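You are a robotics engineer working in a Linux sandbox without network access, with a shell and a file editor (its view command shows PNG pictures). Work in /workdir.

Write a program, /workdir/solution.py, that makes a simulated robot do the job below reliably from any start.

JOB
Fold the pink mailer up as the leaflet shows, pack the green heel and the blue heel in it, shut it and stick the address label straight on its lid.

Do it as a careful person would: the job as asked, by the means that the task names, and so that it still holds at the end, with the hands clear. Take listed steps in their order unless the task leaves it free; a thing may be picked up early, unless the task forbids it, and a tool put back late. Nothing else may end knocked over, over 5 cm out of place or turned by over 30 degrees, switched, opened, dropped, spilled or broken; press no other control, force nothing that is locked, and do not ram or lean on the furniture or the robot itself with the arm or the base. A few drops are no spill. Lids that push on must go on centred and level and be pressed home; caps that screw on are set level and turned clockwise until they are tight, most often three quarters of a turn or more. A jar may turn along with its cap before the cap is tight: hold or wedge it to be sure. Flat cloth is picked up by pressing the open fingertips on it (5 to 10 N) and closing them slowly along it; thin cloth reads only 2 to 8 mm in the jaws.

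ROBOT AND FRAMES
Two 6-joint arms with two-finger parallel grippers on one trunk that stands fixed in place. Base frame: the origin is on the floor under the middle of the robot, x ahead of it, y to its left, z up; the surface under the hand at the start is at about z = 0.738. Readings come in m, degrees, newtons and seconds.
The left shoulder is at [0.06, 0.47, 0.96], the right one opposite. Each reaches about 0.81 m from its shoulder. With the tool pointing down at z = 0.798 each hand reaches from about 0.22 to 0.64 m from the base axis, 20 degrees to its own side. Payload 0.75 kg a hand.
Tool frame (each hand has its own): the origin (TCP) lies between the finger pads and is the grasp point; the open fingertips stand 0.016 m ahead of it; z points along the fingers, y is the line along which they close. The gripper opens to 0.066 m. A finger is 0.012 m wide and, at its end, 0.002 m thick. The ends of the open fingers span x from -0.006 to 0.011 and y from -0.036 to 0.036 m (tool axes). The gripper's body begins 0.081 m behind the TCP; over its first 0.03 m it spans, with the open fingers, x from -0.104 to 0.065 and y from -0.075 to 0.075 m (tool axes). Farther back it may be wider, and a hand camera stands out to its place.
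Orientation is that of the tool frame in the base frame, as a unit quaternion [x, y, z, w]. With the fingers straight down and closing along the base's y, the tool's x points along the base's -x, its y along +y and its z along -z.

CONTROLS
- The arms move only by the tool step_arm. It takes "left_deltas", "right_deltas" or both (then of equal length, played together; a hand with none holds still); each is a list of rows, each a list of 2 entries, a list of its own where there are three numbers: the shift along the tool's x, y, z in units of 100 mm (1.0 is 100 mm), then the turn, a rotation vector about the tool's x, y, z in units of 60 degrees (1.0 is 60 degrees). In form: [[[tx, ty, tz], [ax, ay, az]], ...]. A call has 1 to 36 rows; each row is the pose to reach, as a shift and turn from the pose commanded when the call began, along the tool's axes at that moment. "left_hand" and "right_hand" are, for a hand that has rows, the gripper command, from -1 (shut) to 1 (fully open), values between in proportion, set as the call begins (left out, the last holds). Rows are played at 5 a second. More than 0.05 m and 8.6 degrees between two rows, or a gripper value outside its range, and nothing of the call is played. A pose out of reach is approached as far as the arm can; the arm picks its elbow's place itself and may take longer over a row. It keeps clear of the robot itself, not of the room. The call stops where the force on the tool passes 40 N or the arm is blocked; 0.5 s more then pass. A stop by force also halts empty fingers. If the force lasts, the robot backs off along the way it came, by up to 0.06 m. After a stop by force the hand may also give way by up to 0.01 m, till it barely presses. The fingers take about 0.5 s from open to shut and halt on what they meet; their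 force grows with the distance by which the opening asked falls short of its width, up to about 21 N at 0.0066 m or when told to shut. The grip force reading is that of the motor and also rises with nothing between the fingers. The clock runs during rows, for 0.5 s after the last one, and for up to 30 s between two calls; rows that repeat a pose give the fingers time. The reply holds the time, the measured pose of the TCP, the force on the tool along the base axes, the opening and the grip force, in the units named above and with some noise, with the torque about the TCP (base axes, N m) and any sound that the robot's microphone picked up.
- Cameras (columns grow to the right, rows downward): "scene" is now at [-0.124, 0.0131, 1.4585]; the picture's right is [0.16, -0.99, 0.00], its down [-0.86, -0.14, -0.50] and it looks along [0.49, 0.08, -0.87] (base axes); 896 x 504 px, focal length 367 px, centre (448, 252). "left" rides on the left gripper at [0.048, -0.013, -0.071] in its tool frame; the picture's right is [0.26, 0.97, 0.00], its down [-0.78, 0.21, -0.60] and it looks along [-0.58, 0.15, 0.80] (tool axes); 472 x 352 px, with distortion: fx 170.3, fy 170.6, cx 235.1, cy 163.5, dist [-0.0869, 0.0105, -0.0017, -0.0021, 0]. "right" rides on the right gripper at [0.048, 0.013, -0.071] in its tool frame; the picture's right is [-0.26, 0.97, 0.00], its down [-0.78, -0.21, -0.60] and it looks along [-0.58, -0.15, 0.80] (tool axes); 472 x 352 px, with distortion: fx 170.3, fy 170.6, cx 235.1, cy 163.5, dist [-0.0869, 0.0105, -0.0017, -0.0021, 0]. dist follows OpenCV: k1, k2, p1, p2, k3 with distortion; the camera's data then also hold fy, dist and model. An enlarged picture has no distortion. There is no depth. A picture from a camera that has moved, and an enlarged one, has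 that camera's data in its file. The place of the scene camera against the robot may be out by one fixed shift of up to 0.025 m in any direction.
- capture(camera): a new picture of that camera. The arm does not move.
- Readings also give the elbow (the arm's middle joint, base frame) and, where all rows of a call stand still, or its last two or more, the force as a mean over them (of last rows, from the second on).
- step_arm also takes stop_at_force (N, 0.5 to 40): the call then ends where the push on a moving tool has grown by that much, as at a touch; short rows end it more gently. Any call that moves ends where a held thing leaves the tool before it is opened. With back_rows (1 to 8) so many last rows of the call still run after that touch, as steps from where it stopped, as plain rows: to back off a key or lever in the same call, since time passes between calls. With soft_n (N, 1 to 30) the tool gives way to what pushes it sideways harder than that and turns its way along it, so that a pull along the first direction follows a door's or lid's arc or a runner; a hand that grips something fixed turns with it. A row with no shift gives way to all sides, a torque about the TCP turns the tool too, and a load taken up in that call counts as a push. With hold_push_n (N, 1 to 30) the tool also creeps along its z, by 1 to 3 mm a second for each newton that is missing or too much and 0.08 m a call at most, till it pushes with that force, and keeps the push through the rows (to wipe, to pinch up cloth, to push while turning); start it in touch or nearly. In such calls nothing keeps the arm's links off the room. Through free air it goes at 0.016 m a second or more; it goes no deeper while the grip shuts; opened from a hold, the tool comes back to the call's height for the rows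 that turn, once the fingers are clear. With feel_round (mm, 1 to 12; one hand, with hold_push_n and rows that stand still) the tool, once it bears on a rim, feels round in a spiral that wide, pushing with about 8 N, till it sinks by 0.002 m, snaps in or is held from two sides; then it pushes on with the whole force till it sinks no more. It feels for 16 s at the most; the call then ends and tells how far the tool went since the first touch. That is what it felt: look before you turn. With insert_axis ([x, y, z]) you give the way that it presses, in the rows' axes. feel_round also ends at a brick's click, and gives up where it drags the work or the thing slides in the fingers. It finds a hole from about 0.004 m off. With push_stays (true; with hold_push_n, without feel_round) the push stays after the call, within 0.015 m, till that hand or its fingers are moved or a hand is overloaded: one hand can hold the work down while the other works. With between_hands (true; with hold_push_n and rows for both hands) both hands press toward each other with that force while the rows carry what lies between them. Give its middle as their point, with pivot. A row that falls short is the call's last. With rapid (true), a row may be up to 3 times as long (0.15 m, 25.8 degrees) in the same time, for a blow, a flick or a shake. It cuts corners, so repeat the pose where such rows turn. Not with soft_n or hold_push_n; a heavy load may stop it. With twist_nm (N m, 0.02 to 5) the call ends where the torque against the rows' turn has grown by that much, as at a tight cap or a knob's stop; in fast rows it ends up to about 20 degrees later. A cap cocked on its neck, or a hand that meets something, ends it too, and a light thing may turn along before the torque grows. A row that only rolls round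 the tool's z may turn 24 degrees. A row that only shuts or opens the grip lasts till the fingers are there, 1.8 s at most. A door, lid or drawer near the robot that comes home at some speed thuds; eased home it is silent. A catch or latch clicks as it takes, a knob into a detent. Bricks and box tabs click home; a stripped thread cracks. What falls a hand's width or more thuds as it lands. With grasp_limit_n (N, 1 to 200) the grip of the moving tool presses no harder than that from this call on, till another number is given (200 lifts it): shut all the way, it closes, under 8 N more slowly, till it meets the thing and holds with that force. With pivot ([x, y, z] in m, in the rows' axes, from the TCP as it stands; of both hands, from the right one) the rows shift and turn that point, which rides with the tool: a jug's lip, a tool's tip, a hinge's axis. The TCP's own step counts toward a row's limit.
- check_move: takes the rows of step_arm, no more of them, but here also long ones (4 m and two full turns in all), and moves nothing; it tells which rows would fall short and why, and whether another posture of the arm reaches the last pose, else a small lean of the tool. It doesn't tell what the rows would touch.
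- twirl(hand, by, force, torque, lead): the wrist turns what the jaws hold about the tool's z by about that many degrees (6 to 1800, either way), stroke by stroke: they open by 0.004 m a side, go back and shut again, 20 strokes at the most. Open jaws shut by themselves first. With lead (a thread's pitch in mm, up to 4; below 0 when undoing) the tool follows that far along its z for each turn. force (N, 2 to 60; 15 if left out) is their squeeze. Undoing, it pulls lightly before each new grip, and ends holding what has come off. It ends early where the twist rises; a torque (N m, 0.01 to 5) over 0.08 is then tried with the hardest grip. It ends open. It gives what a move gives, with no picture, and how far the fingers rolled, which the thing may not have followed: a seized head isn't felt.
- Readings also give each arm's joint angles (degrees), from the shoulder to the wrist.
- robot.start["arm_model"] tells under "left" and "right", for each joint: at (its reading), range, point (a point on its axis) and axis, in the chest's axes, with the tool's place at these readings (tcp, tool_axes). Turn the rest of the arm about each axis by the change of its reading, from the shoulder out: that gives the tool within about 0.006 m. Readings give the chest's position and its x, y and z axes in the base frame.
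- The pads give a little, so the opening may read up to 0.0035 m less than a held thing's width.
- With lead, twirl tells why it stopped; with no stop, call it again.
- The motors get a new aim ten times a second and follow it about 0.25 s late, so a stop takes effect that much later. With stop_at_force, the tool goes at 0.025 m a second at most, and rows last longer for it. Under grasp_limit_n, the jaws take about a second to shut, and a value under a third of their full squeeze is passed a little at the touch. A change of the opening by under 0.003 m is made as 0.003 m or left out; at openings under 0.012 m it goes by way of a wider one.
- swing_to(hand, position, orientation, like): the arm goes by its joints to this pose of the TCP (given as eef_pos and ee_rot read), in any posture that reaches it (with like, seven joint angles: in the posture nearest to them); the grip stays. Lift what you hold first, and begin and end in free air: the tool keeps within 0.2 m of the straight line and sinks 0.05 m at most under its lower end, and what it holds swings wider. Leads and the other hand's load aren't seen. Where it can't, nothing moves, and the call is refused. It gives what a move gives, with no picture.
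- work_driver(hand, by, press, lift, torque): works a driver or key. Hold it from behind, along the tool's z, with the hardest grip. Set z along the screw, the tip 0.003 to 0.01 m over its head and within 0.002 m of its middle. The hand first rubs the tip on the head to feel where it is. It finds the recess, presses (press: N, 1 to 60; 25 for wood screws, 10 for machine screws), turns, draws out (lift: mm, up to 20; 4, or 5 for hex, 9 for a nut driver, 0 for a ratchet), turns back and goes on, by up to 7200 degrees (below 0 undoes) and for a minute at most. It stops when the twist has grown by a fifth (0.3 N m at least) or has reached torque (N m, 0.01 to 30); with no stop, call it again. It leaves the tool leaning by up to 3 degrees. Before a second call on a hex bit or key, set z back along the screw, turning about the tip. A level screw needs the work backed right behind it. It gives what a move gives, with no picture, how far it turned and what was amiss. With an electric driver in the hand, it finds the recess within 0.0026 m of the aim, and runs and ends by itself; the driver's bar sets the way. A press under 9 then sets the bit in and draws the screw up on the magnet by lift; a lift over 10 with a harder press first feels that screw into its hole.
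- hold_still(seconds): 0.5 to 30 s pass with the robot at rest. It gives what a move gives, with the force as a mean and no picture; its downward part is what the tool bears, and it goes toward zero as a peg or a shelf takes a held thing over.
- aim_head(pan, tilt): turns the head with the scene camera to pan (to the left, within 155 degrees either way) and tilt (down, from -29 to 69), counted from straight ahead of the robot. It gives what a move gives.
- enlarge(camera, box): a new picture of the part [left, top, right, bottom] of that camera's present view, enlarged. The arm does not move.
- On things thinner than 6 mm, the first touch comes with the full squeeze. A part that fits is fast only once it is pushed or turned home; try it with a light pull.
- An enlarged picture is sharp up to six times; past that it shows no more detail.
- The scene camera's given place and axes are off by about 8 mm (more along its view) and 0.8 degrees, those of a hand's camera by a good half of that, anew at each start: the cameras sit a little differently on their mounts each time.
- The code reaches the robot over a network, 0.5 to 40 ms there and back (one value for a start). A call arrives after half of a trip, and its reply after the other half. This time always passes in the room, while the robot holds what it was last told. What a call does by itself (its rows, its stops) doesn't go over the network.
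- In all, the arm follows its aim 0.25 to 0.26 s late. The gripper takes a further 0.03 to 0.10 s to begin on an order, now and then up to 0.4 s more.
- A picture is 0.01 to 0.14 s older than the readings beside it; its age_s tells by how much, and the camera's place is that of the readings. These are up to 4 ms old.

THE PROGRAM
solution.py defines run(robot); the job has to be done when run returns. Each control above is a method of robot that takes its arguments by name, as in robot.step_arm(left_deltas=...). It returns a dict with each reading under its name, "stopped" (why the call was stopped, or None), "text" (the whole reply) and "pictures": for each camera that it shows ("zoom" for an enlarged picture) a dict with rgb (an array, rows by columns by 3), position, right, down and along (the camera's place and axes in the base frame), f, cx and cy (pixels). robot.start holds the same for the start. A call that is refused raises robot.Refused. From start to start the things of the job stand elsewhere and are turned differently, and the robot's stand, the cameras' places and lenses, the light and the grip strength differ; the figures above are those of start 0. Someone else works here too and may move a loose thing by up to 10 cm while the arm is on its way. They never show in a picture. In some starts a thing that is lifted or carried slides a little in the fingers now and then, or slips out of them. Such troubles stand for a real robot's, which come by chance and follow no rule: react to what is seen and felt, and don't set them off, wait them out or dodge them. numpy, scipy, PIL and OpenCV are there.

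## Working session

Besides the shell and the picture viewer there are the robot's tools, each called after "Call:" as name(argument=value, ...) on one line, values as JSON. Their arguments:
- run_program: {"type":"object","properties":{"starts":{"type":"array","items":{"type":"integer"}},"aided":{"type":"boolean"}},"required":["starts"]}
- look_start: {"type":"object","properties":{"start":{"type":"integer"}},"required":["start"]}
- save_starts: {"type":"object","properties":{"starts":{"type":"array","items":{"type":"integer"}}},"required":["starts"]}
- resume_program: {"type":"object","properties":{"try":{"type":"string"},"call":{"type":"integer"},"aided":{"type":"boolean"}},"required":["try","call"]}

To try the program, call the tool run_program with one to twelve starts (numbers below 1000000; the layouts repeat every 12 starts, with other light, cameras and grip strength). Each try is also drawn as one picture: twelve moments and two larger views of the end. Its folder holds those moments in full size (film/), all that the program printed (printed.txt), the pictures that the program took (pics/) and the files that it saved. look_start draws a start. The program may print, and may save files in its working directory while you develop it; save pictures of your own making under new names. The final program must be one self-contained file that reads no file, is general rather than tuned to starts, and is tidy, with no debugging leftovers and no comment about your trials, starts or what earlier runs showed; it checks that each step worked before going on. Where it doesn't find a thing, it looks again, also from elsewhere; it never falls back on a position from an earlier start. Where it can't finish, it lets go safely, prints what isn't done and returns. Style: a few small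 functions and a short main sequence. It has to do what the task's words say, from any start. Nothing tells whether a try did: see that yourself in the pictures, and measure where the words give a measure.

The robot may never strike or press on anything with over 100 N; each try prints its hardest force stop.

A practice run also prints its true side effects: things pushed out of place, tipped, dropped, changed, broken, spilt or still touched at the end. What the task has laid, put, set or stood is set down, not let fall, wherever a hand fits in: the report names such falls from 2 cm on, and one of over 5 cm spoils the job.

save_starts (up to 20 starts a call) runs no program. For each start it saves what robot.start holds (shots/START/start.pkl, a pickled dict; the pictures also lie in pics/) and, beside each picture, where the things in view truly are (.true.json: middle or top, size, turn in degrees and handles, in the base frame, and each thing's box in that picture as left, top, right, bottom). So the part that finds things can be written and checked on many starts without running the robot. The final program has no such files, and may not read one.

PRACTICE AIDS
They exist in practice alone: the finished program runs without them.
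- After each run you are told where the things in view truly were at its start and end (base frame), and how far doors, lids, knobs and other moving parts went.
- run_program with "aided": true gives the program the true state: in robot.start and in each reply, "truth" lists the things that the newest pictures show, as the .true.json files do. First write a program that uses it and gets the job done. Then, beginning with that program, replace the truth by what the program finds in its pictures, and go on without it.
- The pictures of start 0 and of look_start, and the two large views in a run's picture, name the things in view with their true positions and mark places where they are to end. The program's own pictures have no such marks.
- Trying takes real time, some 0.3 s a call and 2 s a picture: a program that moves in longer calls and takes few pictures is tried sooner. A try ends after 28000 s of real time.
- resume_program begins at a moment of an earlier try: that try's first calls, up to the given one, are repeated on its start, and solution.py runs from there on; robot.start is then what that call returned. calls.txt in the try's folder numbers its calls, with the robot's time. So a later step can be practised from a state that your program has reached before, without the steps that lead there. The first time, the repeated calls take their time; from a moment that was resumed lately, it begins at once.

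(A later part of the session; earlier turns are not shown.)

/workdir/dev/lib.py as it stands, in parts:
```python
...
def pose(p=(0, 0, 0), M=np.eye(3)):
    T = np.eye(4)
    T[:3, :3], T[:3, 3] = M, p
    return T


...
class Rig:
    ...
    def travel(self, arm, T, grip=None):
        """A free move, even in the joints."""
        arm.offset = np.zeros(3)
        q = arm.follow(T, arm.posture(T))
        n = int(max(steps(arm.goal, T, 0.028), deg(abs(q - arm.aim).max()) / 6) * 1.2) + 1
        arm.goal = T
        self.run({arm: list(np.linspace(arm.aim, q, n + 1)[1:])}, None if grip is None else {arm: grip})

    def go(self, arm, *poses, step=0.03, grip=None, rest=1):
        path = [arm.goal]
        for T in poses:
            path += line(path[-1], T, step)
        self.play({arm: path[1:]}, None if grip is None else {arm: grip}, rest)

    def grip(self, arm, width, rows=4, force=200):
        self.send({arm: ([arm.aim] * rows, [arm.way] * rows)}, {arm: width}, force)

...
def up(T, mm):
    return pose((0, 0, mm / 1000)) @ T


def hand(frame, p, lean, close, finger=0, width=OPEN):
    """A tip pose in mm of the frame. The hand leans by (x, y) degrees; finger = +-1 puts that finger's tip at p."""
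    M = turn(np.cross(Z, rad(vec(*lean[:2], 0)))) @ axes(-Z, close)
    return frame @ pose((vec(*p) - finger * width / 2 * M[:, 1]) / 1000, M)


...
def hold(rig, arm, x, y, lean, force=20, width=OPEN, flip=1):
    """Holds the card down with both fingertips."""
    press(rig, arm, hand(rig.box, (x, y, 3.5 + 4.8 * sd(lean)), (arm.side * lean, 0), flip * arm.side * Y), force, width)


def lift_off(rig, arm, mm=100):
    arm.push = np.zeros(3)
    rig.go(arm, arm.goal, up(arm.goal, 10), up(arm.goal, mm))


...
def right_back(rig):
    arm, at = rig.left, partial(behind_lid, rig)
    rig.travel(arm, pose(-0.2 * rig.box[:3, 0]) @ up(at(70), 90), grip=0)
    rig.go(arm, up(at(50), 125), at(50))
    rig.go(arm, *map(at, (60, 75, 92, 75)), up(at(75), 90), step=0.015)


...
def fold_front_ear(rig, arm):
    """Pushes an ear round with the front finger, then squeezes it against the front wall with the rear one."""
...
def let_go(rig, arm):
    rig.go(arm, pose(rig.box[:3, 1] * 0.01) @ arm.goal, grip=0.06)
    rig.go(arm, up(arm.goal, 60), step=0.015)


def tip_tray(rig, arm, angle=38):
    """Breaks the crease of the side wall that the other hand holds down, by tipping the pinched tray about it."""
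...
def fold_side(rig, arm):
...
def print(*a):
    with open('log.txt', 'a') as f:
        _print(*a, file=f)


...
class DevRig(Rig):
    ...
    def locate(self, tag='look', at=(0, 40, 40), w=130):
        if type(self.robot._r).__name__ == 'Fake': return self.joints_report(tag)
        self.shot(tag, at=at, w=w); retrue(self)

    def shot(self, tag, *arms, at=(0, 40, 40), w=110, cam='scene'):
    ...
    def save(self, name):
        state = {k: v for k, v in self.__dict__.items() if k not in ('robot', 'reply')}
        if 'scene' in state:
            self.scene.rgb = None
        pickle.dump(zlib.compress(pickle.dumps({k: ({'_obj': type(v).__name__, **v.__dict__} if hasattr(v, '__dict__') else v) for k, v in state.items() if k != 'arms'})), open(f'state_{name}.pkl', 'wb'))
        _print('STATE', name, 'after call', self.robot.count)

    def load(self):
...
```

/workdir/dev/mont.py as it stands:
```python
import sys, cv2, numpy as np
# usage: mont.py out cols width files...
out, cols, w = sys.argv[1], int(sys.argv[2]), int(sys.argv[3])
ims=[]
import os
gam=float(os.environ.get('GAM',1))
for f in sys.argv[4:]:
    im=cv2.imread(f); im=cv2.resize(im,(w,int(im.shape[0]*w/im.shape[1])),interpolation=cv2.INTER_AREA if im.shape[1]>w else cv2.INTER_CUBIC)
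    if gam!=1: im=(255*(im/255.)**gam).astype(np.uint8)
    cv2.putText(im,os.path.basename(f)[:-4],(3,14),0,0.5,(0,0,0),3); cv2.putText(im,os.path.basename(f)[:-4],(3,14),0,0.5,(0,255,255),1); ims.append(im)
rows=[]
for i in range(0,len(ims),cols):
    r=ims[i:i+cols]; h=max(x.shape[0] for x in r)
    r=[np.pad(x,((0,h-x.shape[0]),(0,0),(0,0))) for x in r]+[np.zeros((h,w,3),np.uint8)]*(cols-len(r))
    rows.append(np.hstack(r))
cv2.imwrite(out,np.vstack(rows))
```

```bash
cd /workdir/dev && cat p1_math.py p2_rig.py p25_box.py d_dev.py x_common.py e16.py build.py
```

```text
from functools import partial

import cv2
import numpy as np
from scipy.ndimage import map_coordinates
from scipy.optimize import least_squares
from scipy.spatial.transform import Rotation

inv, norm, rad, deg = np.linalg.inv, np.linalg.norm, np.radians, np.degrees


class Failed(Exception):
    """A step could not be done."""


# ---------------------------------------------------------------- geometry

def vec(*a):
    return np.array(a, float)


def unit(v):
    return np.asarray(v, float) / norm(v)


def turn(rotvec):
    return cv2.Rodrigues(np.array(rotvec, float))[0]


def rx(a):
    c, s = np.cos(a), np.sin(a)
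    return np.array([[1, 0, 0], [0, c, -s], [0, s, c]])


def ry(a):
    c, s = np.cos(a), np.sin(a)
    return np.array([[c, 0, s], [0, 1, 0], [-s, 0, c]])


def rz(a):
    c, s = np.cos(a), np.sin(a)
    return np.array([[c, -s, 0], [s, c, 0], [0, 0, 1]])


def rotvec(M):
    return Rotation.from_matrix(M).as_rotvec()


def pose(p=(0, 0, 0), M=np.eye(3)):
    T = np.eye(4)
    T[:3, :3], T[:3, 3] = M, p
    return T


def small(x):
    """The pose made of a shift and a rotation vector."""
    return pose(x[:3], turn(x[3:6]))


def apply(T, points):
    return points @ T[:3, :3].T + T[:3, 3]


def axes(z, y):
    """Tool axes with the fingers along z, closing as nearly as may be along y."""
    z = unit(z)
    y = unit(y - z * (z @ y))
    return np.column_stack([np.cross(y, z), y, z])


def blend(A, B, t):
    return pose(A[:3, 3] * (1 - t) + B[:3, 3] * t, A[:3, :3] @ turn(t * rotvec(A[:3, :3].T @ B[:3, :3])))


def steps(A, B, step, degrees=6):
    angle = deg(norm(rotvec(A[:3, :3].T @ B[:3, :3])))
    return int(np.ceil(max(norm(A[:3, 3] - B[:3, 3]) / step, angle / degrees, 1)))


def line(A, B, step=0.03):
    n = steps(A, B, step)
    return [blend(A, B, (i + 1) / n) for i in range(n)]


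# ---------------------------------------------------------------- arms

SIDE = {'left': -1, 'right': 1}
TOOL = np.array([[0, 0, 1], [0, 1, 0], [-1, 0, 0.]])
TIP = pose((0.0035, 0, 0.016))
LIMITS = rad([[-175, 175], [-104, 70], [18, 175], [-175, 175], [-105, 126], [-175, 175]])


def shoulder(side):
    return vec(0.06, -0.47 * side, 0.96)


def links(side, q):
    """The tool's pose, and a point and a direction of each joint's axis."""
    p, waist = shoulder(side), rz(side * q[0])
    upper = waist @ ry(q[1])
    fore = upper @ ry(q[2] - np.pi / 2)
    roll = fore @ rx(side * q[3])
    hand = roll @ ry(q[4])
    elbow = p + upper @ vec(0.06, 0, 0.3)
    wrist = elbow + 0.3 * fore[:, 0]
    T = pose(wrist + 0.2 * hand[:, 0], hand @ rx(side * q[5]) @ TOOL)
    return T, np.array([p, p, elbow, wrist, wrist, wrist]), np.array(
        [side * waist[:, 2], upper[:, 1], fore[:, 1], side * fore[:, 0], roll[:, 1], side * hand[:, 0]])


def fk(side, q):
    return links(side, q)[0]


def ik(side, T, near):
    w = T[:3, 3] - 0.2 * T[:3, 2] - shoulder(side)
    a, bend = np.hypot(0.06, 0.3), np.arctan2(0.06, 0.3)
    d = np.clip(norm(w), 0.05, a + 0.2999)
    waist = np.arctan2(w[1], w[0])
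    q1 = np.arctan2(np.hypot(w[0], w[1]), w[2]) - np.arccos((a * a + d * d - 0.09) / (2 * a * d)) - bend
    q2 = np.pi - np.arccos((a * a + 0.09 - d * d) / (0.6 * a)) + bend
    N = (rz(waist) @ ry(q1 + q2 - np.pi / 2)).T @ T[:3, :3] @ TOOL.T
    both = [vec(side * waist, q1, q2, side * np.arctan2(k * N[1, 0], -k * N[2, 0]),
                k * np.arccos(np.clip(N[0, 0], -1, 1)), side * np.arctan2(k * N[0, 1], k * N[0, 2])) for k in (1, -1)]
    return min(both, key=lambda q: abs(q[3] - near[3]) + abs(q[4] - near[4]))


def slack(q):
    """Degrees left to the nearest joint limit."""
    return deg(min((q - LIMITS[:, 0]).min(), (LIMITS[:, 1] - q).min()))


def jacobian(side, q):
    T, points, dirs = links(side, q)
    return np.cross(dirs, apply(T, TIP[:3, 3]) - points).T


def weight(side, q):
    """The torque of the arm's own weight at each joint."""
    T, points, dirs = links(side, q)
    masses = [(1, points[2], 0.7), (2, points[3], 0.7), (5, T[:3, 3] - 0.11 * T[:3, 2] - 0.01 * T[:3, 0], 0.7)]
    return sum(np.cross(dirs, p - points)[:, 2] * -9.81 * m * (np.arange(6) <= last) for last, p, m in masses)


# How far each joint rests off its command: fixed sag, sag per load, friction, friction per load.
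SERVO = rad([[0, 0.2, 0, 0, 0, 0], [0, 0.14, 0.12, 0.2, 0.2, 0], [0.17, 0.7, 0.4, 0.2, 0.25, 0.2], [0, 0.047, 0.04, 0, 0, 0]])
GIVE = rad([0.3, 0.14, 0.13, 1.15, 0.45, 0])


class Arm:
    """One arm: how its readings relate to the truth, and how it trails its command."""

    def __init__(self, name):
        self.name, self.side = name, SIDE[name]
        self.error = np.zeros(18)
        self.servo = SERVO.copy()
        self.offset, self.push = np.zeros(3), np.zeros(3)
        self.command = self.goal = self.aim = self.q = self.width = None
        self.way = np.zeros(6)

    def base(self, error):
        return pose(shoulder(self.side)) @ small(error[6:12]) @ pose(-shoulder(self.side))

    def tool(self, q, error):
        return self.base(error) @ fk(self.side, q + error[:6])

    def tip(self, q=None):
        """The true pose of the point midway between the fingertips."""
        return self.tool(self.q if q is None else q, self.error) @ TIP

    def posture(self, tip):
        """Joint angles for a tip pose, with the wrist the way round that leaves the most room."""
        T = inv(self.base(self.error)) @ tip @ inv(TIP)
        both = [ik(self.side, T, vec(0, 0, 0, 0, k * 9, 0)) - self.error[:6] for k in (1, -1)]
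        return min(both, key=lambda q: abs(q[3]) + 0.3 * abs(q[5]) + 9 * (slack(np.r_[q[:2], 1, q[3:]]) < 12))

    def follow(self, tip, near):
        """The joints close to near that put the tip in place; its direction gives way at a limit or a straight wrist."""
        q, base = near.copy(), self.base(self.error)
        target = inv(base) @ tip
        for _ in range(12):
            T, points, dirs = links(self.side, q + self.error[:6])
            T = T @ TIP
            over = np.clip(q, LIMITS[:, 0] + 0.07, LIMITS[:, 1] - 0.07) - q
            J = np.vstack([np.cross(dirs, T[:3, 3] - points).T * 200, dirs.T, np.eye(6) * 0.08, np.diag(over != 0) * 3])
            e = np.r_[(target[:3, 3] - T[:3, 3]) * 200, rotvec(target[:3, :3] @ T[:3, :3].T), (near - q) * 0.08, over * 3]
            step = np.linalg.lstsq(J, e, rcond=None)[0]
            q += step * min(1, 0.3 / (abs(step).max() + 1e-9))
            if abs(step).max() < 2e-4:
                break
        return q

    def order(self, q, way):
        """The pose to command so that the joints come to q, moving in the directions way."""
        return fk(self.side, q - (self.servo * self.loads(q, way)).sum(0) + GIVE * (self.push @ jacobian(self.side, q)))

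    def loads(self, q, way):
        torque = weight(self.side, q)
        return np.array([np.ones(6), torque, -way, -way * abs(torque)])

    def rows(self, commands):
        moves = [inv(self.command) @ T for T in commands]
        self.command = commands[-1]
        return [[(D[:3, 3] * 10).tolist(), (rotvec(D[:3, :3]) * 3 / np.pi).tolist()] for D in moves]


class Rig:
    """The robot, moved by true fingertip poses."""

    def __init__(self, robot):
        self.robot = robot
        self.left, self.right = Arm('left'), Arm('right')
        self.arms = (self.left, self.right)
        self.heard = []
        self.note(robot.start)

    def note(self, reply):
        self.reply = reply
        for arm in self.arms:
            if arm.name + '_eef_pos' in reply:
                read = np.delete(rad(reply[arm.name + '_joint angles']), 2)
                M = Rotation.from_quat(reply[arm.name + '_ee_rot']).as_matrix()
                arm.q = ik(arm.side, pose(reply[arm.name + '_eef_pos'], M), read)
                arm.width, arm.squeeze = reply[arm.name + '_width'], reply[arm.name + '_grip_force']
                arm.force = vec(*reply[arm.name + '_ft_force'])
        return reply

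    def swing(self, arm, q):
        arm.command, arm.aim, arm.goal = arm.order(q, np.zeros(6)), q, arm.tip(q)
        arm.offset = np.zeros(3)
        self.note(self.robot.swing_to(
            hand=arm.name, position=arm.command[:3, 3].tolist(), like=np.insert(deg(q), 2, 0).tolist(),
            orientation=Rotation.from_matrix(arm.command[:3, :3]).as_quat().tolist()))

    def send(self, plans, grips=None, force=200):
        """Plays joint paths, {arm: (joints, ways)}, of equal length."""
        orders = {arm: [arm.command] for arm in plans}
        for row in zip(*([arm.order(*step) for step in zip(*plan)] for arm, plan in plans.items())):
            n = max(steps(done[-1], T, 0.045, 8) for done, T in zip(orders.values(), row))
            for done, T in zip(orders.values(), row):
                done += [blend(done[-1], T, (i + 1) / n) for i in range(n)]
        for i in range(1, len(done), 36):
            call = {arm.name + '_deltas': arm.rows(done[i:i + 36]) for arm, done in orders.items()}
            call.update({arm.name + '_hand': float(np.clip(w / 0.033 - 1, -1, 1)) for arm, w in (grips or {}).items()})
            reply = self.note(self.robot.step_arm(**call, **({'grasp_limit_n': force} if grips else {})))
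            self.trace(plans, reply)
            if reply['stopped'] or 'out of reach' in reply['text']:
                raise Failed(reply['stopped'] or 'a pose was out of reach')

    def trace(self, plans, reply):
        pass

    def play(self, paths, grips=None, rest=1):
        """Runs the tips along paths, {arm: poses}; a shorter path waits at its end."""
        routes = {}
        for arm, path in paths.items():
            routes[arm] = [arm.aim]
            for T in path:
                q = arm.follow(pose(arm.offset) @ T, routes[arm][-1])
                if slack(q) < -2 or norm(rotvec(arm.tip(q)[:3, :3].T @ T[:3, :3])) > rad(12):
                    raise Failed(f'the {arm.name} hand cannot reach {T[:3, 3].round(3)} {deg(q).round()}')
                routes[arm].append(q)
            arm.goal = path[-1]
        self.run({arm: route[1:] for arm, route in routes.items()}, grips, rest)

    def run(self, routes, grips=None, rest=1):
        count, plans = max(map(len, routes.values())) + rest, {}
        for arm, route in routes.items():
            joints, ways = route + route[-1:] * (count - len(route)), []
            for q in joints:
                arm.way, arm.aim = np.clip(arm.way + (q - arm.aim) / rad(0.05), -1, 1), q
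                ways.append(arm.way)
            plans[arm] = (joints, ways)
        self.send(plans, grips)

    def travel(self, arm, T, grip=None):
        """A free move, even in the joints."""
        arm.offset = np.zeros(3)
        q = arm.follow(T, arm.posture(T))
        n = int(max(steps(arm.goal, T, 0.028), deg(abs(q - arm.aim).max()) / 6) * 1.2) + 1
        arm.goal = T
        self.run({arm: list(np.linspace(arm.aim, q, n + 1)[1:])}, None if grip is None else {arm: grip})

    def go(self, arm, *poses, step=0.03, grip=None, rest=1):
        path = [arm.goal]
        for T in poses:
            path += line(path[-1], T, step)
        self.play({arm: path[1:]}, None if grip is None else {arm: grip}, rest)

    def grip(self, arm, width, rows=4, force=200):
        self.send({arm: ([arm.aim] * rows, [arm.way] * rows)}, {arm: width}, force)

    def other(self, arm):
        return self.left if arm is self.right else self.right

    def fingertip(self, arm, finger=0):
        return apply(inv(self.box) @ arm.tip(), vec(0, finger * arm.width / 2, 0)) * 1000

    def miss(self, arm):
        return arm.tip()[:3, 3] - arm.goal[:3, 3]

    def settle(self, arm, within=0.0008):
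        """Takes out what friction has left of the way, in free air."""
        for _ in range(4):
            if norm(self.miss(arm)) < within:
                break
            arm.offset = arm.offset - 0.8 * self.miss(arm)
            self.play({arm: [arm.goal]})

    def picture(self, camera, box=(0, 0, 472, 352)):
        reply = self.robot.enlarge(camera=camera, box=[int(b) for b in box])
        self.reply = reply
        return View(reply['pictures']['zoom'])


# ---------------------------------------------------------------- the mailer
# Its frame is in mm: the origin is on the table under the floor's middle, x to the right, y toward the lid.

X, Y, Z = np.eye(3)
# Each panel: the panel it hangs on, a point of its crease, the way it sticks out, its outline on the right half.
MIDDLE_PANELS = {
    'floor': (None, (0, 0), Y, [(88.3, -54), (88.3, 54)]),
    'front': ('floor', (0, -54), -Y, [(85, -54), (85, -114), (13, -114)]),
    'back': ('floor', (0, 54), Y, [(85, 54), (85, 115.3)]),
    'lid': ('back', (0, 115.3), Y, [(77, 115.3), (77, 220)]),
    'tuck': ('lid', (0, 220), Y, [(72.2, 220), (72.2, 252), (70.5, 260.4), (65.8, 267.6), (58.6, 272.3), (50.2, 274)])}
SIDE_PANELS = {
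    'front ear': ('front', (85, 0), [(85, -112.5), (109, -110.5), (134, -96.3), (134, -60.5), (130, -56.7), (85, -56.7)]),
    'back ear': ('back', (85, 0), [(85, 56.7), (130, 56.7), (134, 60.5), (134, 96.3), (109, 110.5), (85, 112.5)]),
    'outer': ('floor', (88.3, 0), [(88.3, -55.3), (149.2, -55.3), (149.2, 55.3), (88.3, 55.3)]),
    'top': ('outer', (149.2, 0), [(149.2, -51.5), (156, -51.2), (156, 51.2), (149.2, 51.5)]),
    'inner': ('top', (156, 0), [(156, -51.2), (214, -48), (214, 48), (156, 51.2)]),
    'wing': ('lid', (77, 0), [(77, 117), (87, 119), (95, 123), (105, 131), (115, 142.5), (128.3, 162), (128.3, 194.5), (77, 213)])}


def panel_table():
    """Every panel, named as (kind, side), with its parent, crease, outward way and corners."""
    table = {}
    for kind, (parent, crease, out, half) in MIDDLE_PANELS.items():
        corners = half + [(-x, y) for x, y in half[::-1]]
        table[kind, 0] = (parent and (parent, 0), vec(*crease, 1.5), out, np.array([(*p, 1.5) for p in corners]))
    for side in (-1, 1):
        for kind, (parent, crease, corners) in SIDE_PANELS.items():
            table[kind, side] = ((parent, side * (parent in SIDE_PANELS)), vec(side * crease[0], 0, 1.5), side * X,
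                                 np.array([(side * x, y, 1.5) for x, y in corners]))
    return table


PANELS = panel_table()


def folded(angles):
    """Where each panel of the flat blank goes when its creases stand at these angles."""
    places = {None: np.eye(4)}
    for name, (parent, crease, out, _) in PANELS.items():
        M = turn(np.cross(out, Z) * rad(angles.get(name, 0)))
        places[name] = places[parent] @ pose(crease - M @ crease, M)
    return places


# ---------------------------------------------------------------- DEV
import pickle, base64, zlib, time
np.set_printoptions(precision=1, suppress=True, linewidth=200)
_print = print


def print(*a):
    with open('log.txt', 'a') as f:
        _print(*a, file=f)


def ints(v): return '(' + ','.join(str(int(round(x))) for x in v) + ')'


NAMES = ['front wall', 'back wall', 'lid', 'tuck flap'] + [s + ' ' + n for s in ('left', 'right') for n in ('front ear', 'back ear', 'outer wall', 'wall top', 'inner wall', 'lid wing')]
SHORT = ['F', 'B', 'L', 'T'] + [s + n for s in 'lr' for n in ('fe', 'be', 'o', 't', 'i', 'w')]


PIV = {'': (0, 0), ' front wall': (0, -54), ' back wall': (0, 54), ' right outer wall': (88.3, 0), ' left outer wall': (-88.3, 0)}
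CEN = {' front wall': (0, -84), ' lid': (0, 167.6), ' right outer wall': (118.75, 0), ' left outer wall': (-118.75, 0), ' right inner wall': (185, 0), ' left inner wall': (-185, 0), ' back wall': (0, 84.65)}


def true_box(reply):
    tr = {t['name']: t for t in reply.get('truth') or []}
    if 'pink mailer' not in tr: return None
    m = tr['pink mailer']
    pairs = [(v, tr['pink mailer' + k].get('pivot', m['centre'])[:2]) for k, v in PIV.items() if 'pink mailer' + k in tr]
    pairs += [(v, tr['pink mailer' + k]['centre'][:2]) for k, v in CEN.items() if 'pink mailer' + k in tr and abs(tr['pink mailer' + k]['centre'][2] - m['centre'][2]) < .0015 and abs(tr['pink mailer' + k]['now']) < 2]
    A, B = np.array(pairs, float).transpose(1, 0, 2)
    x = least_squares(lambda x: np.r_[(A @ rz(x[2])[:2, :2].T + x[:2] - B * 1000).ravel(), deg(x[2]) - m['yaw']], vec(*m['centre'][:2], rad(m['yaw']) / 1000) * 1000).x
    return flat_pose(x[0] / 1000, x[1] / 1000, x[2], m['centre'][2] - 0.0015)


class DevRig(Rig):
    calls = 0
    log = []
    verbose = False

    def trace(self, plans, reply):
        self.log.append(({a.name: (a.q.copy(), a.aim.copy(), a.way.copy(), a.command.copy(), a.offset.copy(), a.force.copy()) for a in plans}))
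        for l in reply['text'].split('\n'):
            if not l.startswith(('left_', 'right_', 'chest', 'head', 'clock', 'right joints', 'left joints')):
                print('   !', l[:150])

    def say(self, tag, *arms, truth=True):
        s = tag
        B = inv(self.box)
        for a in arms:
            s += f' | {a.name[0]} {ints(apply(B, a.tip()[:3, 3]) * 1000)} m{ints(B[:3, :3] @ self.miss(a) * 1000)} F{ints(B[:3, :3] @ a.force)} w{a.width * 1000:.1f} g{getattr(a, "squeeze", 0)}'
        if truth:
            tr = {t['name'].replace('pink mailer ', ''): t for t in self.reply.get('truth') or []}
            s += ' | ' + ' '.join(f"{k}{tr[n]['now']:.0f}" for n, k in zip(NAMES, SHORT) if n in tr and abs(tr[n]['now']) > 0.6)
            if 'pink mailer' in tr:
                m = tr['pink mailer']
                E = B @ true_box(self.reply)
                s += f" | off {E[0, 3] * 1000:.1f} {E[1, 3] * 1000:.1f} {deg(np.arctan2(E[1, 0], E[0, 0])):.1f}" + (f" t{m['tilt']}" if m['tilt'] else '')
        print(s)

    quiet = ()
    seen_q = []

    def run(self, routes, grips=None, rest=1):
        for a, r in routes.items(): DevRig.seen_q += [(a.name[0], *deg(q)) for q in r]
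        super().run(routes, grips, rest)

    def joints_report(self, tag):
        for n in 'lr':
            Q = np.array([q[1:] for q in DevRig.seen_q if q[0] == n])
            if len(Q): print('#', tag, n, 'q3>%.0f |q4|<%.0f q5 %.0f..%.0f q6 %.0f..%.0f q2<%.0f' % (Q[:, 2].min(), abs(Q[:, 3]).max(), Q[:, 4].min(), Q[:, 4].max(), Q[:, 5].min(), Q[:, 5].max(), Q[:, 1].max()))
        DevRig.seen_q = []

    def mark(self, tag, *arms):
        if not tag.startswith(self.quiet): self.say(tag, *arms)

    def locate(self, tag='look', at=(0, 40, 40), w=130):
        if type(self.robot._r).__name__ == 'Fake': return self.joints_report(tag)
        self.shot(tag, at=at, w=w); retrue(self)

    def shot(self, tag, *arms, at=(0, 40, 40), w=110, cam='scene'):
        if cam == 'scene':
            u = self.scene.pixels(apply(inv(self.scene.camera) @ self.box, vec(*at) / 1000))
            v = self.picture('scene', (u[0] - w, u[1] - w * 9 / 16, u[0] + w, u[1] + w * 9 / 16))
        else:
            v = self.picture(cam)
        DevRig.n = getattr(DevRig, 'n', 0) + 1
        cv2.imwrite(f's{DevRig.n:02d}_{tag.replace(" ", "_")}.jpg', v.rgb[..., ::-1].astype(np.uint8))
        self.say(tag, *arms)
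        return v

    def save(self, name):
        state = {k: v for k, v in self.__dict__.items() if k not in ('robot', 'reply')}
        if 'scene' in state:
            self.scene.rgb = None
        pickle.dump(zlib.compress(pickle.dumps({k: ({'_obj': type(v).__name__, **v.__dict__} if hasattr(v, '__dict__') else v) for k, v in state.items() if k != 'arms'})), open(f'state_{name}.pkl', 'wb'))
        _print('STATE', name, 'after call', self.robot.count)

    def load(self):
        for k, v in pickle.loads(zlib.decompress(base64.b64decode(STATE))).items():
            if isinstance(v, dict) and '_obj' in v:
                o = globals()[v['_obj']].__new__(globals()[v['_obj']])
                o.__dict__.update({a: b for a, b in v.items() if a != '_obj'})
                v = o
            setattr(self, k, v)
        self.arms = (self.left, self.right)
        for a in self.arms:
            a.servo = getattr(a, 'servo', SERVO.copy())
            a.offset = getattr(a, 'offset', np.zeros(3)); a.push = getattr(a, 'push', np.zeros(3))
            a.goal = getattr(a, 'goal', a.tip(a.aim))
        if type(self.robot._r).__name__ == 'Fake':
            self.robot._r.attach(self)


class Counted:
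    def __init__(self, robot, count=0):
        self._r, self.count, self.start, self.Refused = robot, count, robot.start, robot.Refused

    def __getattr__(self, k):
        f = getattr(self._r, k)

        def call(**kw):
            self.count += 1
            return f(**kw)
        return call


def at(rig, p, point, close, finger=0, width=0.0):
    """Tip pose in box mm; finger = +-1 puts that finger's tip at p."""
    M = axes(vec(*point), vec(*close))
    return rig.box @ pose(vec(*p) / 1000 - finger * width / 2 * M[:, 1], M)




def guarded(body):
    def run(robot):
        rig = DevRig(Counted(robot, COUNT))
        if STATE: rig.load()
        try:
            body(rig, *rig.arms)
        except (Failed, robot.Refused) as e:
            print('FAILED', e)
            if type(robot).__name__ == 'Fake': raise
            rig.shot('failed', *rig.arms)
        pickle.dump(rig.log, open('log.pkl', 'wb'))
    return run

def Bv(rig, *v): return rig.box[:3, :3] @ vec(*v)
def tipof(rig, A, finger=0): return apply(inv(rig.box) @ A.tip(), vec(0, finger * A.width / 2, 0)) * 1000
def retrue(rig):
    b = true_box(rig.reply)
    if b is None: print('# no truth'); return
    b[2, 3] = rig.box[2, 3]; rig.box = b
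def home(arm):
    return pose((0.30, -0.40 * arm.side, 1.0), axes(vec(0, 0, -1), vec(0, 1, 0)))

def lookflat(rig, A):
    v = rig.picture(A.name)
    cam = A.tool(A.q, A.error) @ small(A.error[12:]) @ inv(fk(A.side, A.q)) @ v.camera
    b = true_box(rig.reply)
    seen, share = fit_flat(v, inv(cam) @ (rig.box if b is None else b))
    T = cam @ seen
    rig.box = flat_pose(*T[:2, 3], np.arctan2(T[1, 0], T[0, 0]), rig.box[2, 3])
    print('look', round(share, 2), T[:3, 3] * 1000, round(deg(np.arctan2(T[1, 0], T[0, 0])), 1))

KEYS = [('front', 0), ('back', 0), ('lid', 0), ('tuck', 0)] + [(k, s) for s in (-1, 1) for k in ('front ear', 'back ear', 'outer', 'top', 'inner', 'wing')]
def true_angles(rig):
    tr = {t['name'].replace('pink mailer ', ''): t for t in rig.reply.get('truth') or []}
    rig.ang = {**getattr(rig, 'ang', {}), **{k: tr[n]['now'] for n, k in zip(NAMES, KEYS) if n in tr}}
    return rig.ang
def onpanel(rig, A, finger, name):
    b = true_box(rig.reply)
    if b is None: b = rig.box
    b[2, 3] = rig.box[2, 3]
    return apply(inv(folded(true_angles(rig))[name]), apply(inv(b) @ A.tip(), vec(0, finger * A.width / 2, 0)) * 1000)

@guarded
def run(rig, L, R):
    z = rig.box[2, 3]; rig.quiet = ('leg', 'landed', 'carry', 'press ', 'ear', 'front up', 'opened')
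    lift_off(rig, R, 60); hold(rig, R, 122, 0, 35, 28, 30, -1)
    fold_front_ear(rig, L); tip_tray(rig, L); let_go(rig, L); rig.locate('tipped')
    hold(rig, L, -38, 0, 12, 25, 40); rig.locate('held'); rig.save('k')
    fold_side(rig, R); rig.locate('side'); rig.save('l')
    rig.grip(R, .04); rig.go(R, up(R.goal, 80)); rig.locate('open'); rig.shot('r', cam='right')
"""build.py exp.py [run_dir state_name]: concatenates the parts into ../solution.py"""
import sys, glob, base64, pickle, re, os
os.chdir(os.path.dirname(os.path.abspath(__file__)))
src=''.join(open(f).read() for f in sorted(glob.glob('p[0-9]*_*.py'),key=lambda f:f.split('_')[0].ljust(4,'0')))+open('d_dev.py').read()+open('x_common.py').read()
if len(sys.argv)>2:
    run=sys.argv[2]
    n=re.findall(rf'STATE {sys.argv[3]} after call (\d+)',open(f'../runs/{run}/printed.txt').read())[-1]
    src+=f"\nSTATE={base64.b64encode(pickle.load(open(f'../runs/{run}/state_{sys.argv[3]}.pkl','rb')))!r}\nCOUNT={n}\n"
    print('resume',run,'call',n)
else: src+="\nSTATE=None\nCOUNT=0\n"
open('lib.py','w').write(src)
open('../solution.py','w').write(src+open(sys.argv[1]).read())
```

```bash
cd /workdir/dev && cat p3_see.py clash.py dry.py show.sh; cat ../runs/044_start3/log.txt; ls ../runs/044_start3 ../runs/044_start3/film
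```

```text
# ---------------------------------------------------------------- pictures

class View:
    """An undistorted picture with its camera's pose."""

    def __init__(self, picture):
        self.rgb = np.asarray(picture['rgb'], np.float32)
        self.f, self.centre = picture['f'], vec(picture['cx'], picture['cy'])
        U, _, V = np.linalg.svd(np.column_stack([picture['right'], picture['down'], picture['along']]))
        self.camera = pose(picture['position'], U @ V)

    def pixels(self, points):
        """Where points given in the camera's frame fall."""
        return points[..., :2] / np.maximum(points[..., 2:], 1e-3) * self.f + self.centre


HALF_OUTLINE = [
    [(13, -114), (85, -114), (85, -112.5), (109, -110.5), (134, -96.3), (134, -60.5), (130, -56.7)],
    [(132, -55.3), (149.2, -55.3), (149.2, -51.5), (214, -48), (214, -39)], [(214, -18), (214, 18)],
    [(214, 39), (214, 48), (149.2, 51.5), (149.2, 55.3), (132, 55.3)],
    [(130, 56.7), (134, 60.5), (134, 96.3), (109, 110.5), (85, 112.5)],
    [(87, 119), (95, 123), (105, 131), (115, 142.5), (128.3, 162), (128.3, 194.5), (77, 213), (77, 220), (72.2, 220),
     (72.2, 252), (70.5, 260.4), (65.8, 267.6), (58.6, 272.3), (50.2, 274), (0, 274)],
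    [(79.3, 17), (79.3, 39), (83.7, 39), (83.7, 17)], [(79.3, -39), (79.3, -17), (83.7, -17), (83.7, -39)]]


def outline():
    """Points along the flat blank's cut edges, and their outward normals."""
    points, normals = [], []
    for chain in HALF_OUTLINE:
        for a, b in zip(np.array(chain), np.array(chain[1:])):
            n, t = int(norm(b - a) / 3), unit(b - a)
            for k in range(n if n > 1 else 0):
                x, y = a + (b - a) * (k + 0.5) / n
                points += [(x, y, 3), (-x, y, 3)]
                normals += [(t[1], -t[0], 0), (-t[1], -t[0], 0)]
    return np.array(points) / 1000, np.array(normals)


def fit_flat(view, T, reaches=(40, 25, 14, 8, 5, 3, 3)):
    """Refines the flat blank's pose T in the camera's frame; also gives the share of edge points that fit."""
    P, N = outline()
    smooth = cv2.GaussianBlur(view.rgb, (0, 0), 1.5)
    light = cv2.GaussianBlur(view.rgb @ np.float32([0.4, 0, 0.6]), (0, 0), 1)
    pink = np.float32((smooth @ vec(1, -2, 1) / (smooth.sum(2) + 30) > 0.05) & (smooth[..., 2] > 90))
    dark = np.float32(smooth.max(2) < 45)
    for reach in reaches:
        C = apply(T, P)
        u = view.pixels(C)
        t = view.pixels(apply(T, P + 1e-4 * np.cross([0, 0, 1], N))) - u
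        n = t[:, ::-1] * (1, -1) / (norm(t, axis=1, keepdims=True) + 1e-12)
        n *= np.sign((n * (view.pixels(apply(T, P + 1e-4 * N)) - u)).sum(1))[:, None]
        s = np.arange(-reach - 4, reach + 4.01, 0.5)
        S = u[:, None] + s[None, :, None] * n[:, None]
        v, pk, dk = (map_coordinates(im, [S[..., 1], S[..., 0]], order=1, mode='nearest') for im in (light, pink, dark))
        G = (v[:, 7:-9] - v[:, 9:-7]) * (pk[:, :-16] > 0.5) * (dk[:, 16:] < 0.5)
        k = np.clip((G * (1 - 0.5 * abs(s[8:-8]) / reach)).argmax(1), 1, G.shape[1] - 2)
        a, b, c = (G[np.arange(len(k)), k + j] for j in (-1, 0, 1))
        found = u + n * (s[8:-8][k] + 0.5 * np.clip(0.5 * (a - c) / np.minimum(a - 2 * b + c, -1e-6), -1, 1))[:, None]
        ok = (C[:, 2] > 0.03) & (u > 5).all(1) & (u < vec(*light.shape[::-1]) - 5).all(1) & (b > 6)
        if ok.sum() < 60:
            return T, 0

        def off(x):
            return ((view.pixels(apply(T @ small(x), P[ok])) - found[ok]) * n[ok]).sum(1)
        fit = least_squares(off, np.zeros(6), loss='cauchy', f_scale=max(0.5, reach / 5), x_scale=[1e-3] * 3 + [1e-2] * 3)
        T = T @ small(fit.x)
    good = (abs(off(np.zeros(6))) < 1).sum()
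    return T, good / max(ok.sum(), 200)


def flat_pose(x, y, yaw, z):
    return pose((x, y, z), rz(yaw))


ERROR_SPREAD = np.r_[rad([0.5, 0.5, 0.6, 2, 1.2, 2.5]), [0.005] * 3, rad([0.3] * 3), [0.005] * 3, rad([0.5] * 3)]


def calibrate(rig, sights, box):
    """Fits both arms' errors and the blank's place to sights: (arm, joints, camera mount, blank in camera)."""
    def unpack(x):
        return {arm: x[4 + 18 * i:22 + 18 * i] * ERROR_SPREAD for i, arm in enumerate(rig.arms)}

    def off(x):
        errors, B, out = unpack(x), flat_pose(*x[:4]), [x[4:] * 0.4]
        for arm, q, mount, seen in sights:
            E = inv(arm.tool(q, errors[arm]) @ small(errors[arm][12:]) @ mount) @ B @ inv(seen)
            out += [E[:3, 3] * 1000, rotvec(E[:3, :3]) * 250]
        return np.concatenate(out)
    start = np.r_[box[:2, 3], np.arctan2(box[1, 0], box[0, 0]), box[2, 3], np.zeros(36)]
    fit = least_squares(off, start, loss='soft_l1', x_scale=np.r_[[0.005] * 4, np.ones(36)])
    for arm, error in unpack(fit.x).items():
        arm.error = error
    return flat_pose(*fit.x[:4]), np.std(fit.fun[36:])
"""Offline clearance of the gripper from the mailer's panels (mm)."""
from lib import *
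from builtins import print
def boxpts(lo,hi,s=5):
    return np.stack(np.meshgrid(*[np.linspace(a,b,int((b-a)/s)+2) for a,b in zip(lo,hi)]),-1).reshape(-1,3)
def gripper(side,w):
    parts={}
    for f in (1,-1):
        P=[]
        for d in np.r_[0:62:2.,65:98:4]:
            h=4.8+min(d,60)*.364; a=w/2+d*.087; b=w/2+2+min(d,60)*.445
            P.append(boxpts((-h,a,-d),(h,b,-d),3))
        P.append(boxpts((-37,w/2+6,-97),(30,w/2+26,-78)))
        parts[f'f{f:+d}']=np.vstack(P)*(1,f,1)
    r=boxpts((-27,-75,-125),(20,75,-97)); r[:,0]=-3.5+(r[:,0]+3.5)*np.interp(abs(r[:,1]),(30,75),(1.42,.92))
    parts['rail']=r; parts['body']=boxpts((-34,-30,-230),(27,30,-125),8)
    parts['cam']=boxpts((39,side*14.5-11,-106),(62,side*14.5+11,-83))
    parts['block']=np.vstack([boxpts((-108,-22,-140),(-62,22,-105)),boxpts((-62,-10,-150),(-30,10,-125))])
    return parts
def gaps(T,side,w,angles,below=6):
    """T: tip pose in the mailer's frame (m)."""
    out=[]; places=folded(angles)
    for pn,P in gripper(side,w).items():
        P=P@T[:3,:3].T+T[:3,3]*1000
        if P[:,2].min()<below+3: out.append(f'{pn}/floor {P[:,2].min()-3:.0f}')
        for name,(_,_,_,C) in PANELS.items():
            if apply(places[name],C)[:,2].max()<2: continue
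            Q=apply(inv(places[name]),P); C=cv2.convexHull(C[:,:2].astype(np.float32))[:,0].astype(float)
            E=np.roll(C,-1,0)-C; N=E[:,::-1]*(1,-1)/norm(E,axis=1,keepdims=True); N*=np.sign(((C-C.mean(0))*N).sum(1))[:,None]
            inpl=((Q[:,None,:2]-C)*N).sum(2).max(1); d=np.hypot(np.maximum(inpl,0),np.maximum(abs(Q[:,2]-1.5)-1.5,0)); k=d.argmin(); g=d[k]
            h=Q[inpl<0,2]-1.5
            if g<2.5 and len(h) and h.max()>-1.5 and h.min()<1.5:
                g=-min(h.max()+1.5,1.5-h.min(),-inpl[abs(Q[:,2]-1.5)<4].min())
                k=np.flatnonzero(inpl<0)[h.argmax() if h.max()<-h.min() else h.argmin()]
            if g<below: out.append(f"{pn}/{name[0].replace(' ','')}{'l r'[name[1]+1].strip()} {g:.0f}@z{P[k,2]:.0f}")
    return '; '.join(out)
"""Runs solution.py on a kinematic stand-in, to catch reach and coding errors."""
import sys, os, pickle, numpy as np, importlib.util
os.makedirs('/tmp/dry',exist_ok=True); os.chdir('/tmp/dry'); os.system('rm -f /tmp/dry/*')
spec=importlib.util.spec_from_file_location('sol','/workdir/solution.py'); S=importlib.util.module_from_spec(spec); sys.modules['sol']=S; spec.loader.exec_module(S)
class Fake:
    Refused=ValueError
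    start=pickle.load(open('/workdir/shots/3/start.pkl','rb'))
    rows=0
    def attach(self,rig): self.rig=rig
    def reply(self):
        r={'stopped':None,'text':''}
        for a in self.rig.arms:
            T=S.fk(a.side,a.aim); n=a.name
            r.update({n+'_eef_pos':T[:3,3],n+'_ee_rot':S.Rotation.from_matrix(T[:3,:3]).as_quat(),n+'_joint angles':np.insert(S.deg(a.aim),2,0),n+'_width':a.width,n+'_ft_force':[0,0,0],n+'_mean force':[0,0,0],n+'_grip_force':0})
        return r
    def step_arm(self,**k):
        for a in self.rig.arms:
            if a.name+'_hand' in k: a.width=max((k[a.name+'_hand']+1)*.033,.002)
        self.rows+=3+max(len(v) for n,v in k.items() if 'deltas' in n); return self.reply()
    def __getattr__(self,k): return lambda **kw: self.reply()
    def enlarge(self,**k): return {'pictures':{'zoom':self.start['pictures']['scene']},'text':''}
f=Fake(); S.run(f); print('dry ok, s',f.rows/5); os.system("grep -h 'CLASH\\|^#' log.txt 2>/dev/null | head -%s"%(sys.argv[1] if len(sys.argv)>1 else 20))
#!/bin/bash
# show.sh [cols] [width] [glob]: log and montage of the newest run
cd /workdir; d=runs/$(ls -t runs | head -1); echo $d; cut -c1-230 $d/log.txt 2>/dev/null; grep -A12 Traceback $d/printed.txt | tail -4
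rm -f pics/m.png; ls $d/s[0-9]*.jpg >/dev/null 2>&1 && python3 dev/mont.py pics/m.png ${1:-4} ${2:-420} $(ls $d/${3:-s[0-9]*}.jpg)
tipped | l (-5,-50,110) m(-3,2,-3) F(-2,1,-7) w6.4 g32.2 | r (124,0,6) m(2,0,0) F(4,-1,22) w30.1 g0.0 | F86 lfe172 lbe80 rfe91 rbe83 ro38 rt1 | off 18.4 1.5 -0.4 t38
tipped | F84 lfe103 lbe80 rfe91 rbe81 ro15 rt1 | off 4.8 -3.1 1.2
held | F84 B70 lfe92 lbe80 rfe91 rbe81 rt1 | off 0.0 0.0 -0.0
side up | r (60,-4,127) m(2,1,1) F(10,-4,0) w66.0 g0.0 | F84 B70 lfe91 lbe80 rfe91 ro84 rt7 ri6 | off -0.0 0.0 0.0
behind | r (227,-5,49) m(1,0,0) F(-1,0,2) w66.0 g0.1 | F84 B70 lfe91 lbe80 rfe91 ro39 rt1 ri1 | off -0.2 0.0 -0.1
side up | r (120,-3,98) m(1,2,0) F(7,-5,0) w66.0 g0.0 | F84 B70 lfe91 lbe80 rfe91 rbe89 ro88 rt4 ri4 | off -0.0 0.0 0.0
roll | r (85,-2,87) m(1,3,2) F(10,-5,1) w65.8 g0.1 | F84 B70 lfe91 lbe80 rfe106 rbe96 ro92 rt28 ri13 | off -0.0 0.0 0.0
roll | r (68,-1,57) m(0,4,5) F(11,-5,3) w66.0 g0.0 | F84 B70 lfe91 lbe80 rfe106 rbe102 ro92 rt61 ri23 | off -0.0 0.0 0.0
roll | r (69,-2,30) m(-2,3,6) F(10,-6,3) w66.0 g0.1 | F84 B70 lfe91 lbe80 rfe101 rbe99 ro91 rt53 ri68 | off -0.0 0.0 0.0
squeezed | r (79,-3,27) m(-6,2,5) F(-12,8,8) w24.8 g29.5 | F84 B70 lfe91 lbe80 rfe91 rbe89 ro90 rt41 ri113 | off 0.6 -0.2 -0.4
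side | F84 B70 lfe91 lbe80 rfe91 rbe89 ro90 rt41 ri113 | off 0.6 -0.2 -0.4
open | F84 B70 lfe91 lbe80 rfe91 rbe81 rt30 ri59 | off -0.0 0.1 0.1
r | F84 B70 lfe91 lbe80 rfe91 rbe81 rt30 ri59 | off -0.0 0.0 -0.0
../runs/044_start3:
calls.txt
film
film.png
log.pkl
log.txt
pics
printed.txt
s01_tipped.jpg
s02_held.jpg
s03_side.jpg
s04_open.jpg
s05_r.jpg
solution.py
state_k.pkl
state_l.pkl

../runs/044_start3/film:
00_402s.png
01_402s.png
02_430s.png
03_430s.png
04_453s.png
05_453s.png
06_478s.png
07_478s.png
08_506s.png
09_506s.png
10_523s.png
11_523s.png
```

```bash
cd /workdir && python3 -c "
import json
d=json.load(open('shots/3/pics/000_scene.true.json')) if __import__('os').path.exists('shots/3/pics/000_scene.true.json') else None
print(type(d))
for t in (d if isinstance(d,list) else d.get('things',d)):
    s=json.dumps(t)
    if 'right' in s or 'label' in s or t['name']=='pink mailer' or 'lid' in t['name'] or 'tuck' in t['name']: print(s[:600])
"; ls shots/3 shots/3/pics
```

```text
<class 'dict'>
{"name": "pink mailer", "centre": [0.337, 0.037, 0.745], "size": [0.176, 0.108, 0.003], "yaw": -104.0, "tilt": 0, "foot_top_z": [0.744, 0.747], "box": [466, 222, 547, 285]}
{"name": "address label", "centre": [0.428, -0.192, 0.819], "size": [0.085, 0.07, 0.0], "yaw": -121.0, "tilt": 0, "foot_top_z": [0.819, 0.82], "box": [591, 214, 638, 252]}
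{"name": "pink mailer right outer wall", "centre": [0.308, -0.078, 0.745], "moves": "turns", "axis": [-0.97, 0.25, 0.0], "pivot": [0.316, -0.049, 0.745], "now": -0.0, "shut_open": [90.0, 0.0], "box": [528, 253, 570, 299]}
{"name": "pink mailer right back ear", "centre": [0.391, -0.089, 0.745], "handles": [[0.383, -0.105, 0.745]], "moves": "turns", "axis": [-0.97, 0.25, 0.0], "pivot": [0.399, -0.066, 0.745], "now": 0.0, "shut_open": [90.0, 0.0], "box": [547, 236, 571, 260]}
{"name": "pink mailer right wall top", "centre": [0.3, -0.111, 0.745], "moves": "turns", "axis": [-0.97, 0.25, 0.0], "pivot": [0.301, -0.108, 0.745], "now": 0.0, "shut_open": [90.0, 0.0], "box": [552, 265, 571, 299]}
{"name": "pink mailer right inner wall", "centre": [0.292, -0.143, 0.745], "handles": [[0.286, -0.165, 0.745]], "moves": "turns", "axis": [-0.97, 0.25, 0.0], "pivot": [0.299, -0.114, 0.745], "now": 0.0, "shut_open": [90.0, 0.0], "box": [555, 267, 594, 311]}
{"name": "pink mailer right front ear", "centre": [0.23, -0.048, 0.745], "handles": [[0.229, -0.066, 0.745]], "moves": "turns", "axis": [-0.97, 0.25, 0.0], "pivot": [0.234, -0.024, 0.745], "now": -0.0, "shut_open": [90.0, 0.0], "box": [518, 286, 545, 307]}
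{"name": "pink mailer right lid wing", "centre": [0.476, -0.101, 0.745], "handles": [[0.481, -0.124, 0.745]], "moves": "turns", "axis": [-0.97, 0.25, 0.0], "pivot": [0.479, -0.078, 0.745], "now": 0.0, "shut_open": [90.0, 0.0], "box": [553, 210, 583, 236]}
{"name": "pink mailer lid", "centre": [0.5, -0.004, 0.745], "moves": "turns", "axis": [-0.25, -0.97, 0.0], "pivot": [0.449, 0.009, 0.745], "now": -0.0, "shut_open": [90.0, 0.0], "box": [502, 185, 569, 234]}
{"name": "label feeder", "centre": [0.469, -0.217, 0.781], "size": [0.12, 0.118, 0.075], "yaw": -121.0, "tilt": 0, "foot_top_z": [0.744, 0.819], "box": [583, 197, 660, 264]}
shots/3:
pics
start.pkl

shots/3/pics:
000_left.json
000_left.png
000_left.true.json
000_right.json
000_right.png
000_right.true.json
000_scene.json
000_scene.png
000_scene.true.json
```

```bash
cd /workdir && python3 dev/mont.py pics/m.png 2 760 runs/044_start3/s02_held.jpg runs/044_start3/s03_side.jpg runs/044_start3/s04_open.jpg runs/044_start3/s05_r.jpg
```

```text
(no output)
```

View /workdir/pics/m.png

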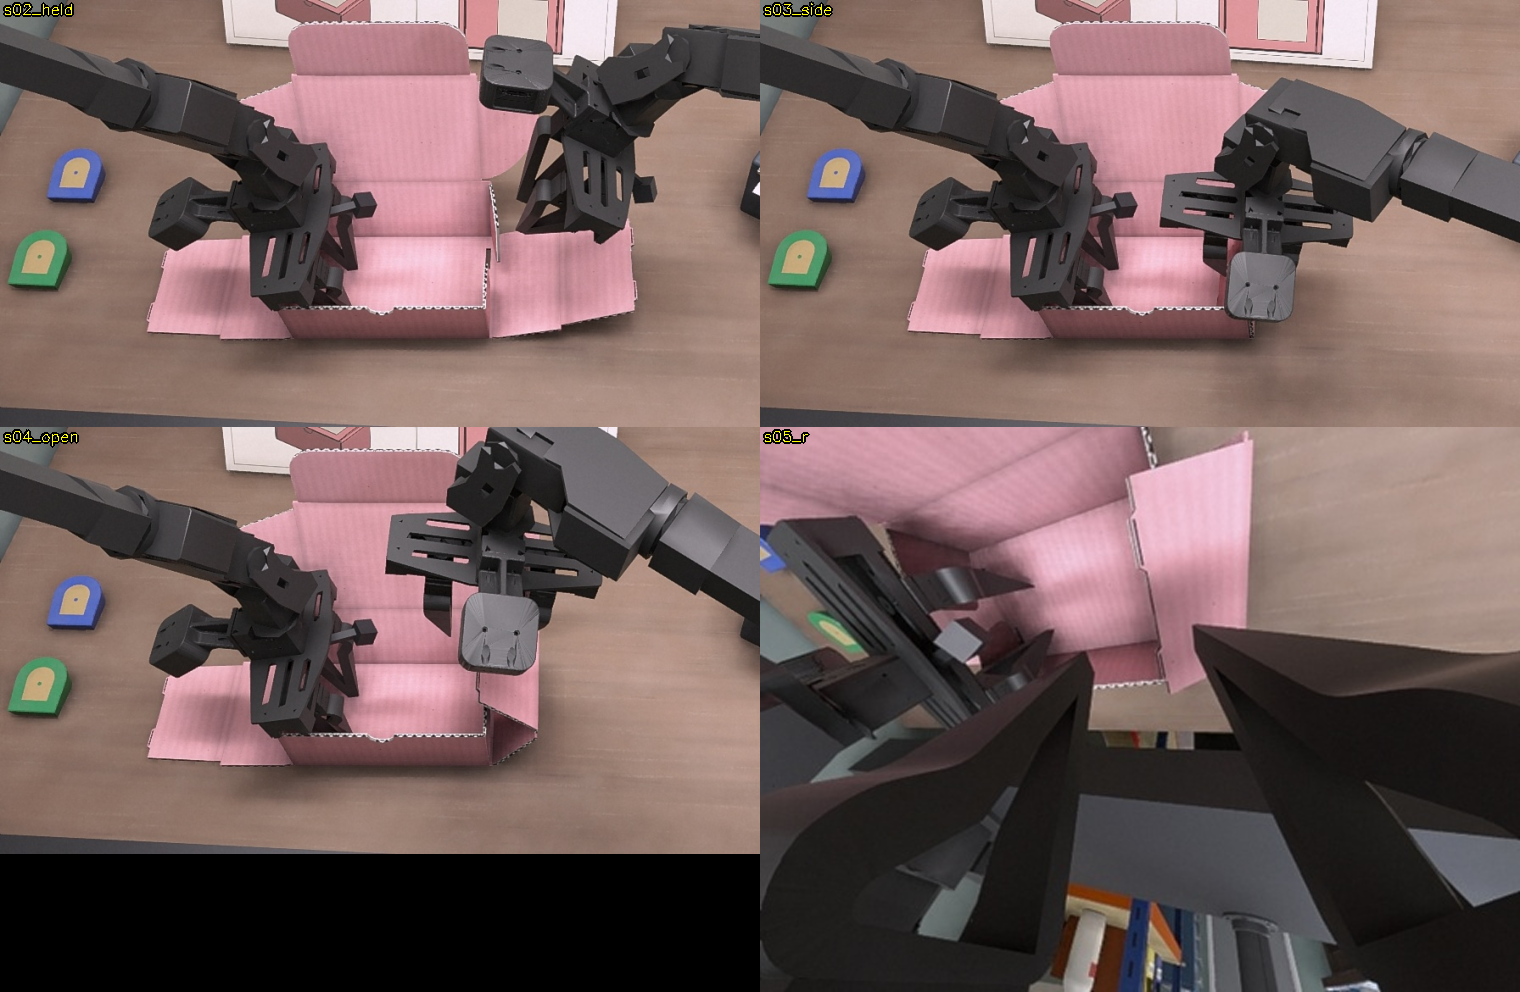

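```bash
cd /workdir/dev && cat > e17.py <<'EOF'

@guarded
def run(rig, L, R):
    z = rig.box[2, 3]; rig.quiet = ('leg', 'landed', 'carry', 'press ', 'ear', 'front up', 'opened', 'behind', 'side up', 'tipped')
    lift_off(rig, R, 60); hold(rig, R, 122, 0, 35, 28, 30, -1)
    right_back(rig); rig.go(L, pose(-0.15 * rig.box[:3, 0]) @ L.goal); rig.travel(L, hand(rig.box, (-130, -84, 130), (-28, 0), -Y)); rig.locate('nudged')
    fold_front_ear(rig, L); tip_tray(rig, L); let_go(rig, L); rig.locate('tipped')
    hold(rig, L, -38, 0, 12, 25, 40); rig.locate('held'); rig.save('k')
    fold_side(rig, R); rig.locate('side'); rig.save('l')
    rig.grip(R, .04); rig.go(R, up(R.goal, 80)); rig.locate('open'); rig.shot('r', cam='right')
EOF
python3 build.py e17.py 043_start3 j && python3 dry.py 12
```

```text
resume 043_start3 call 267
# nudged l q3>37 |q4|<40 q5 47..101 q6 81..127 q2<44
# nudged r q3>71 |q4|<44 q5 31..53 q6 -69..140 q2<50
# tipped l q3>123 |q4|<79 q5 23..41 q6 38..126 q2<21
# tipped r q3>76 |q4|<44 q5 31..40 q6 -69..-57 q2<50
# held l q3>115 |q4|<21 q5 31..48 q6 110..118 q2<26
# side r q3>22 |q4|<33 q5 35..80 q6 -155..-61 q2<66
# open r q3>22 |q4|<5 q5 75..83 q6 -118..-118 q2<66
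STATE k after call 302
STATE l after call 311
dry ok, s 100.0
```

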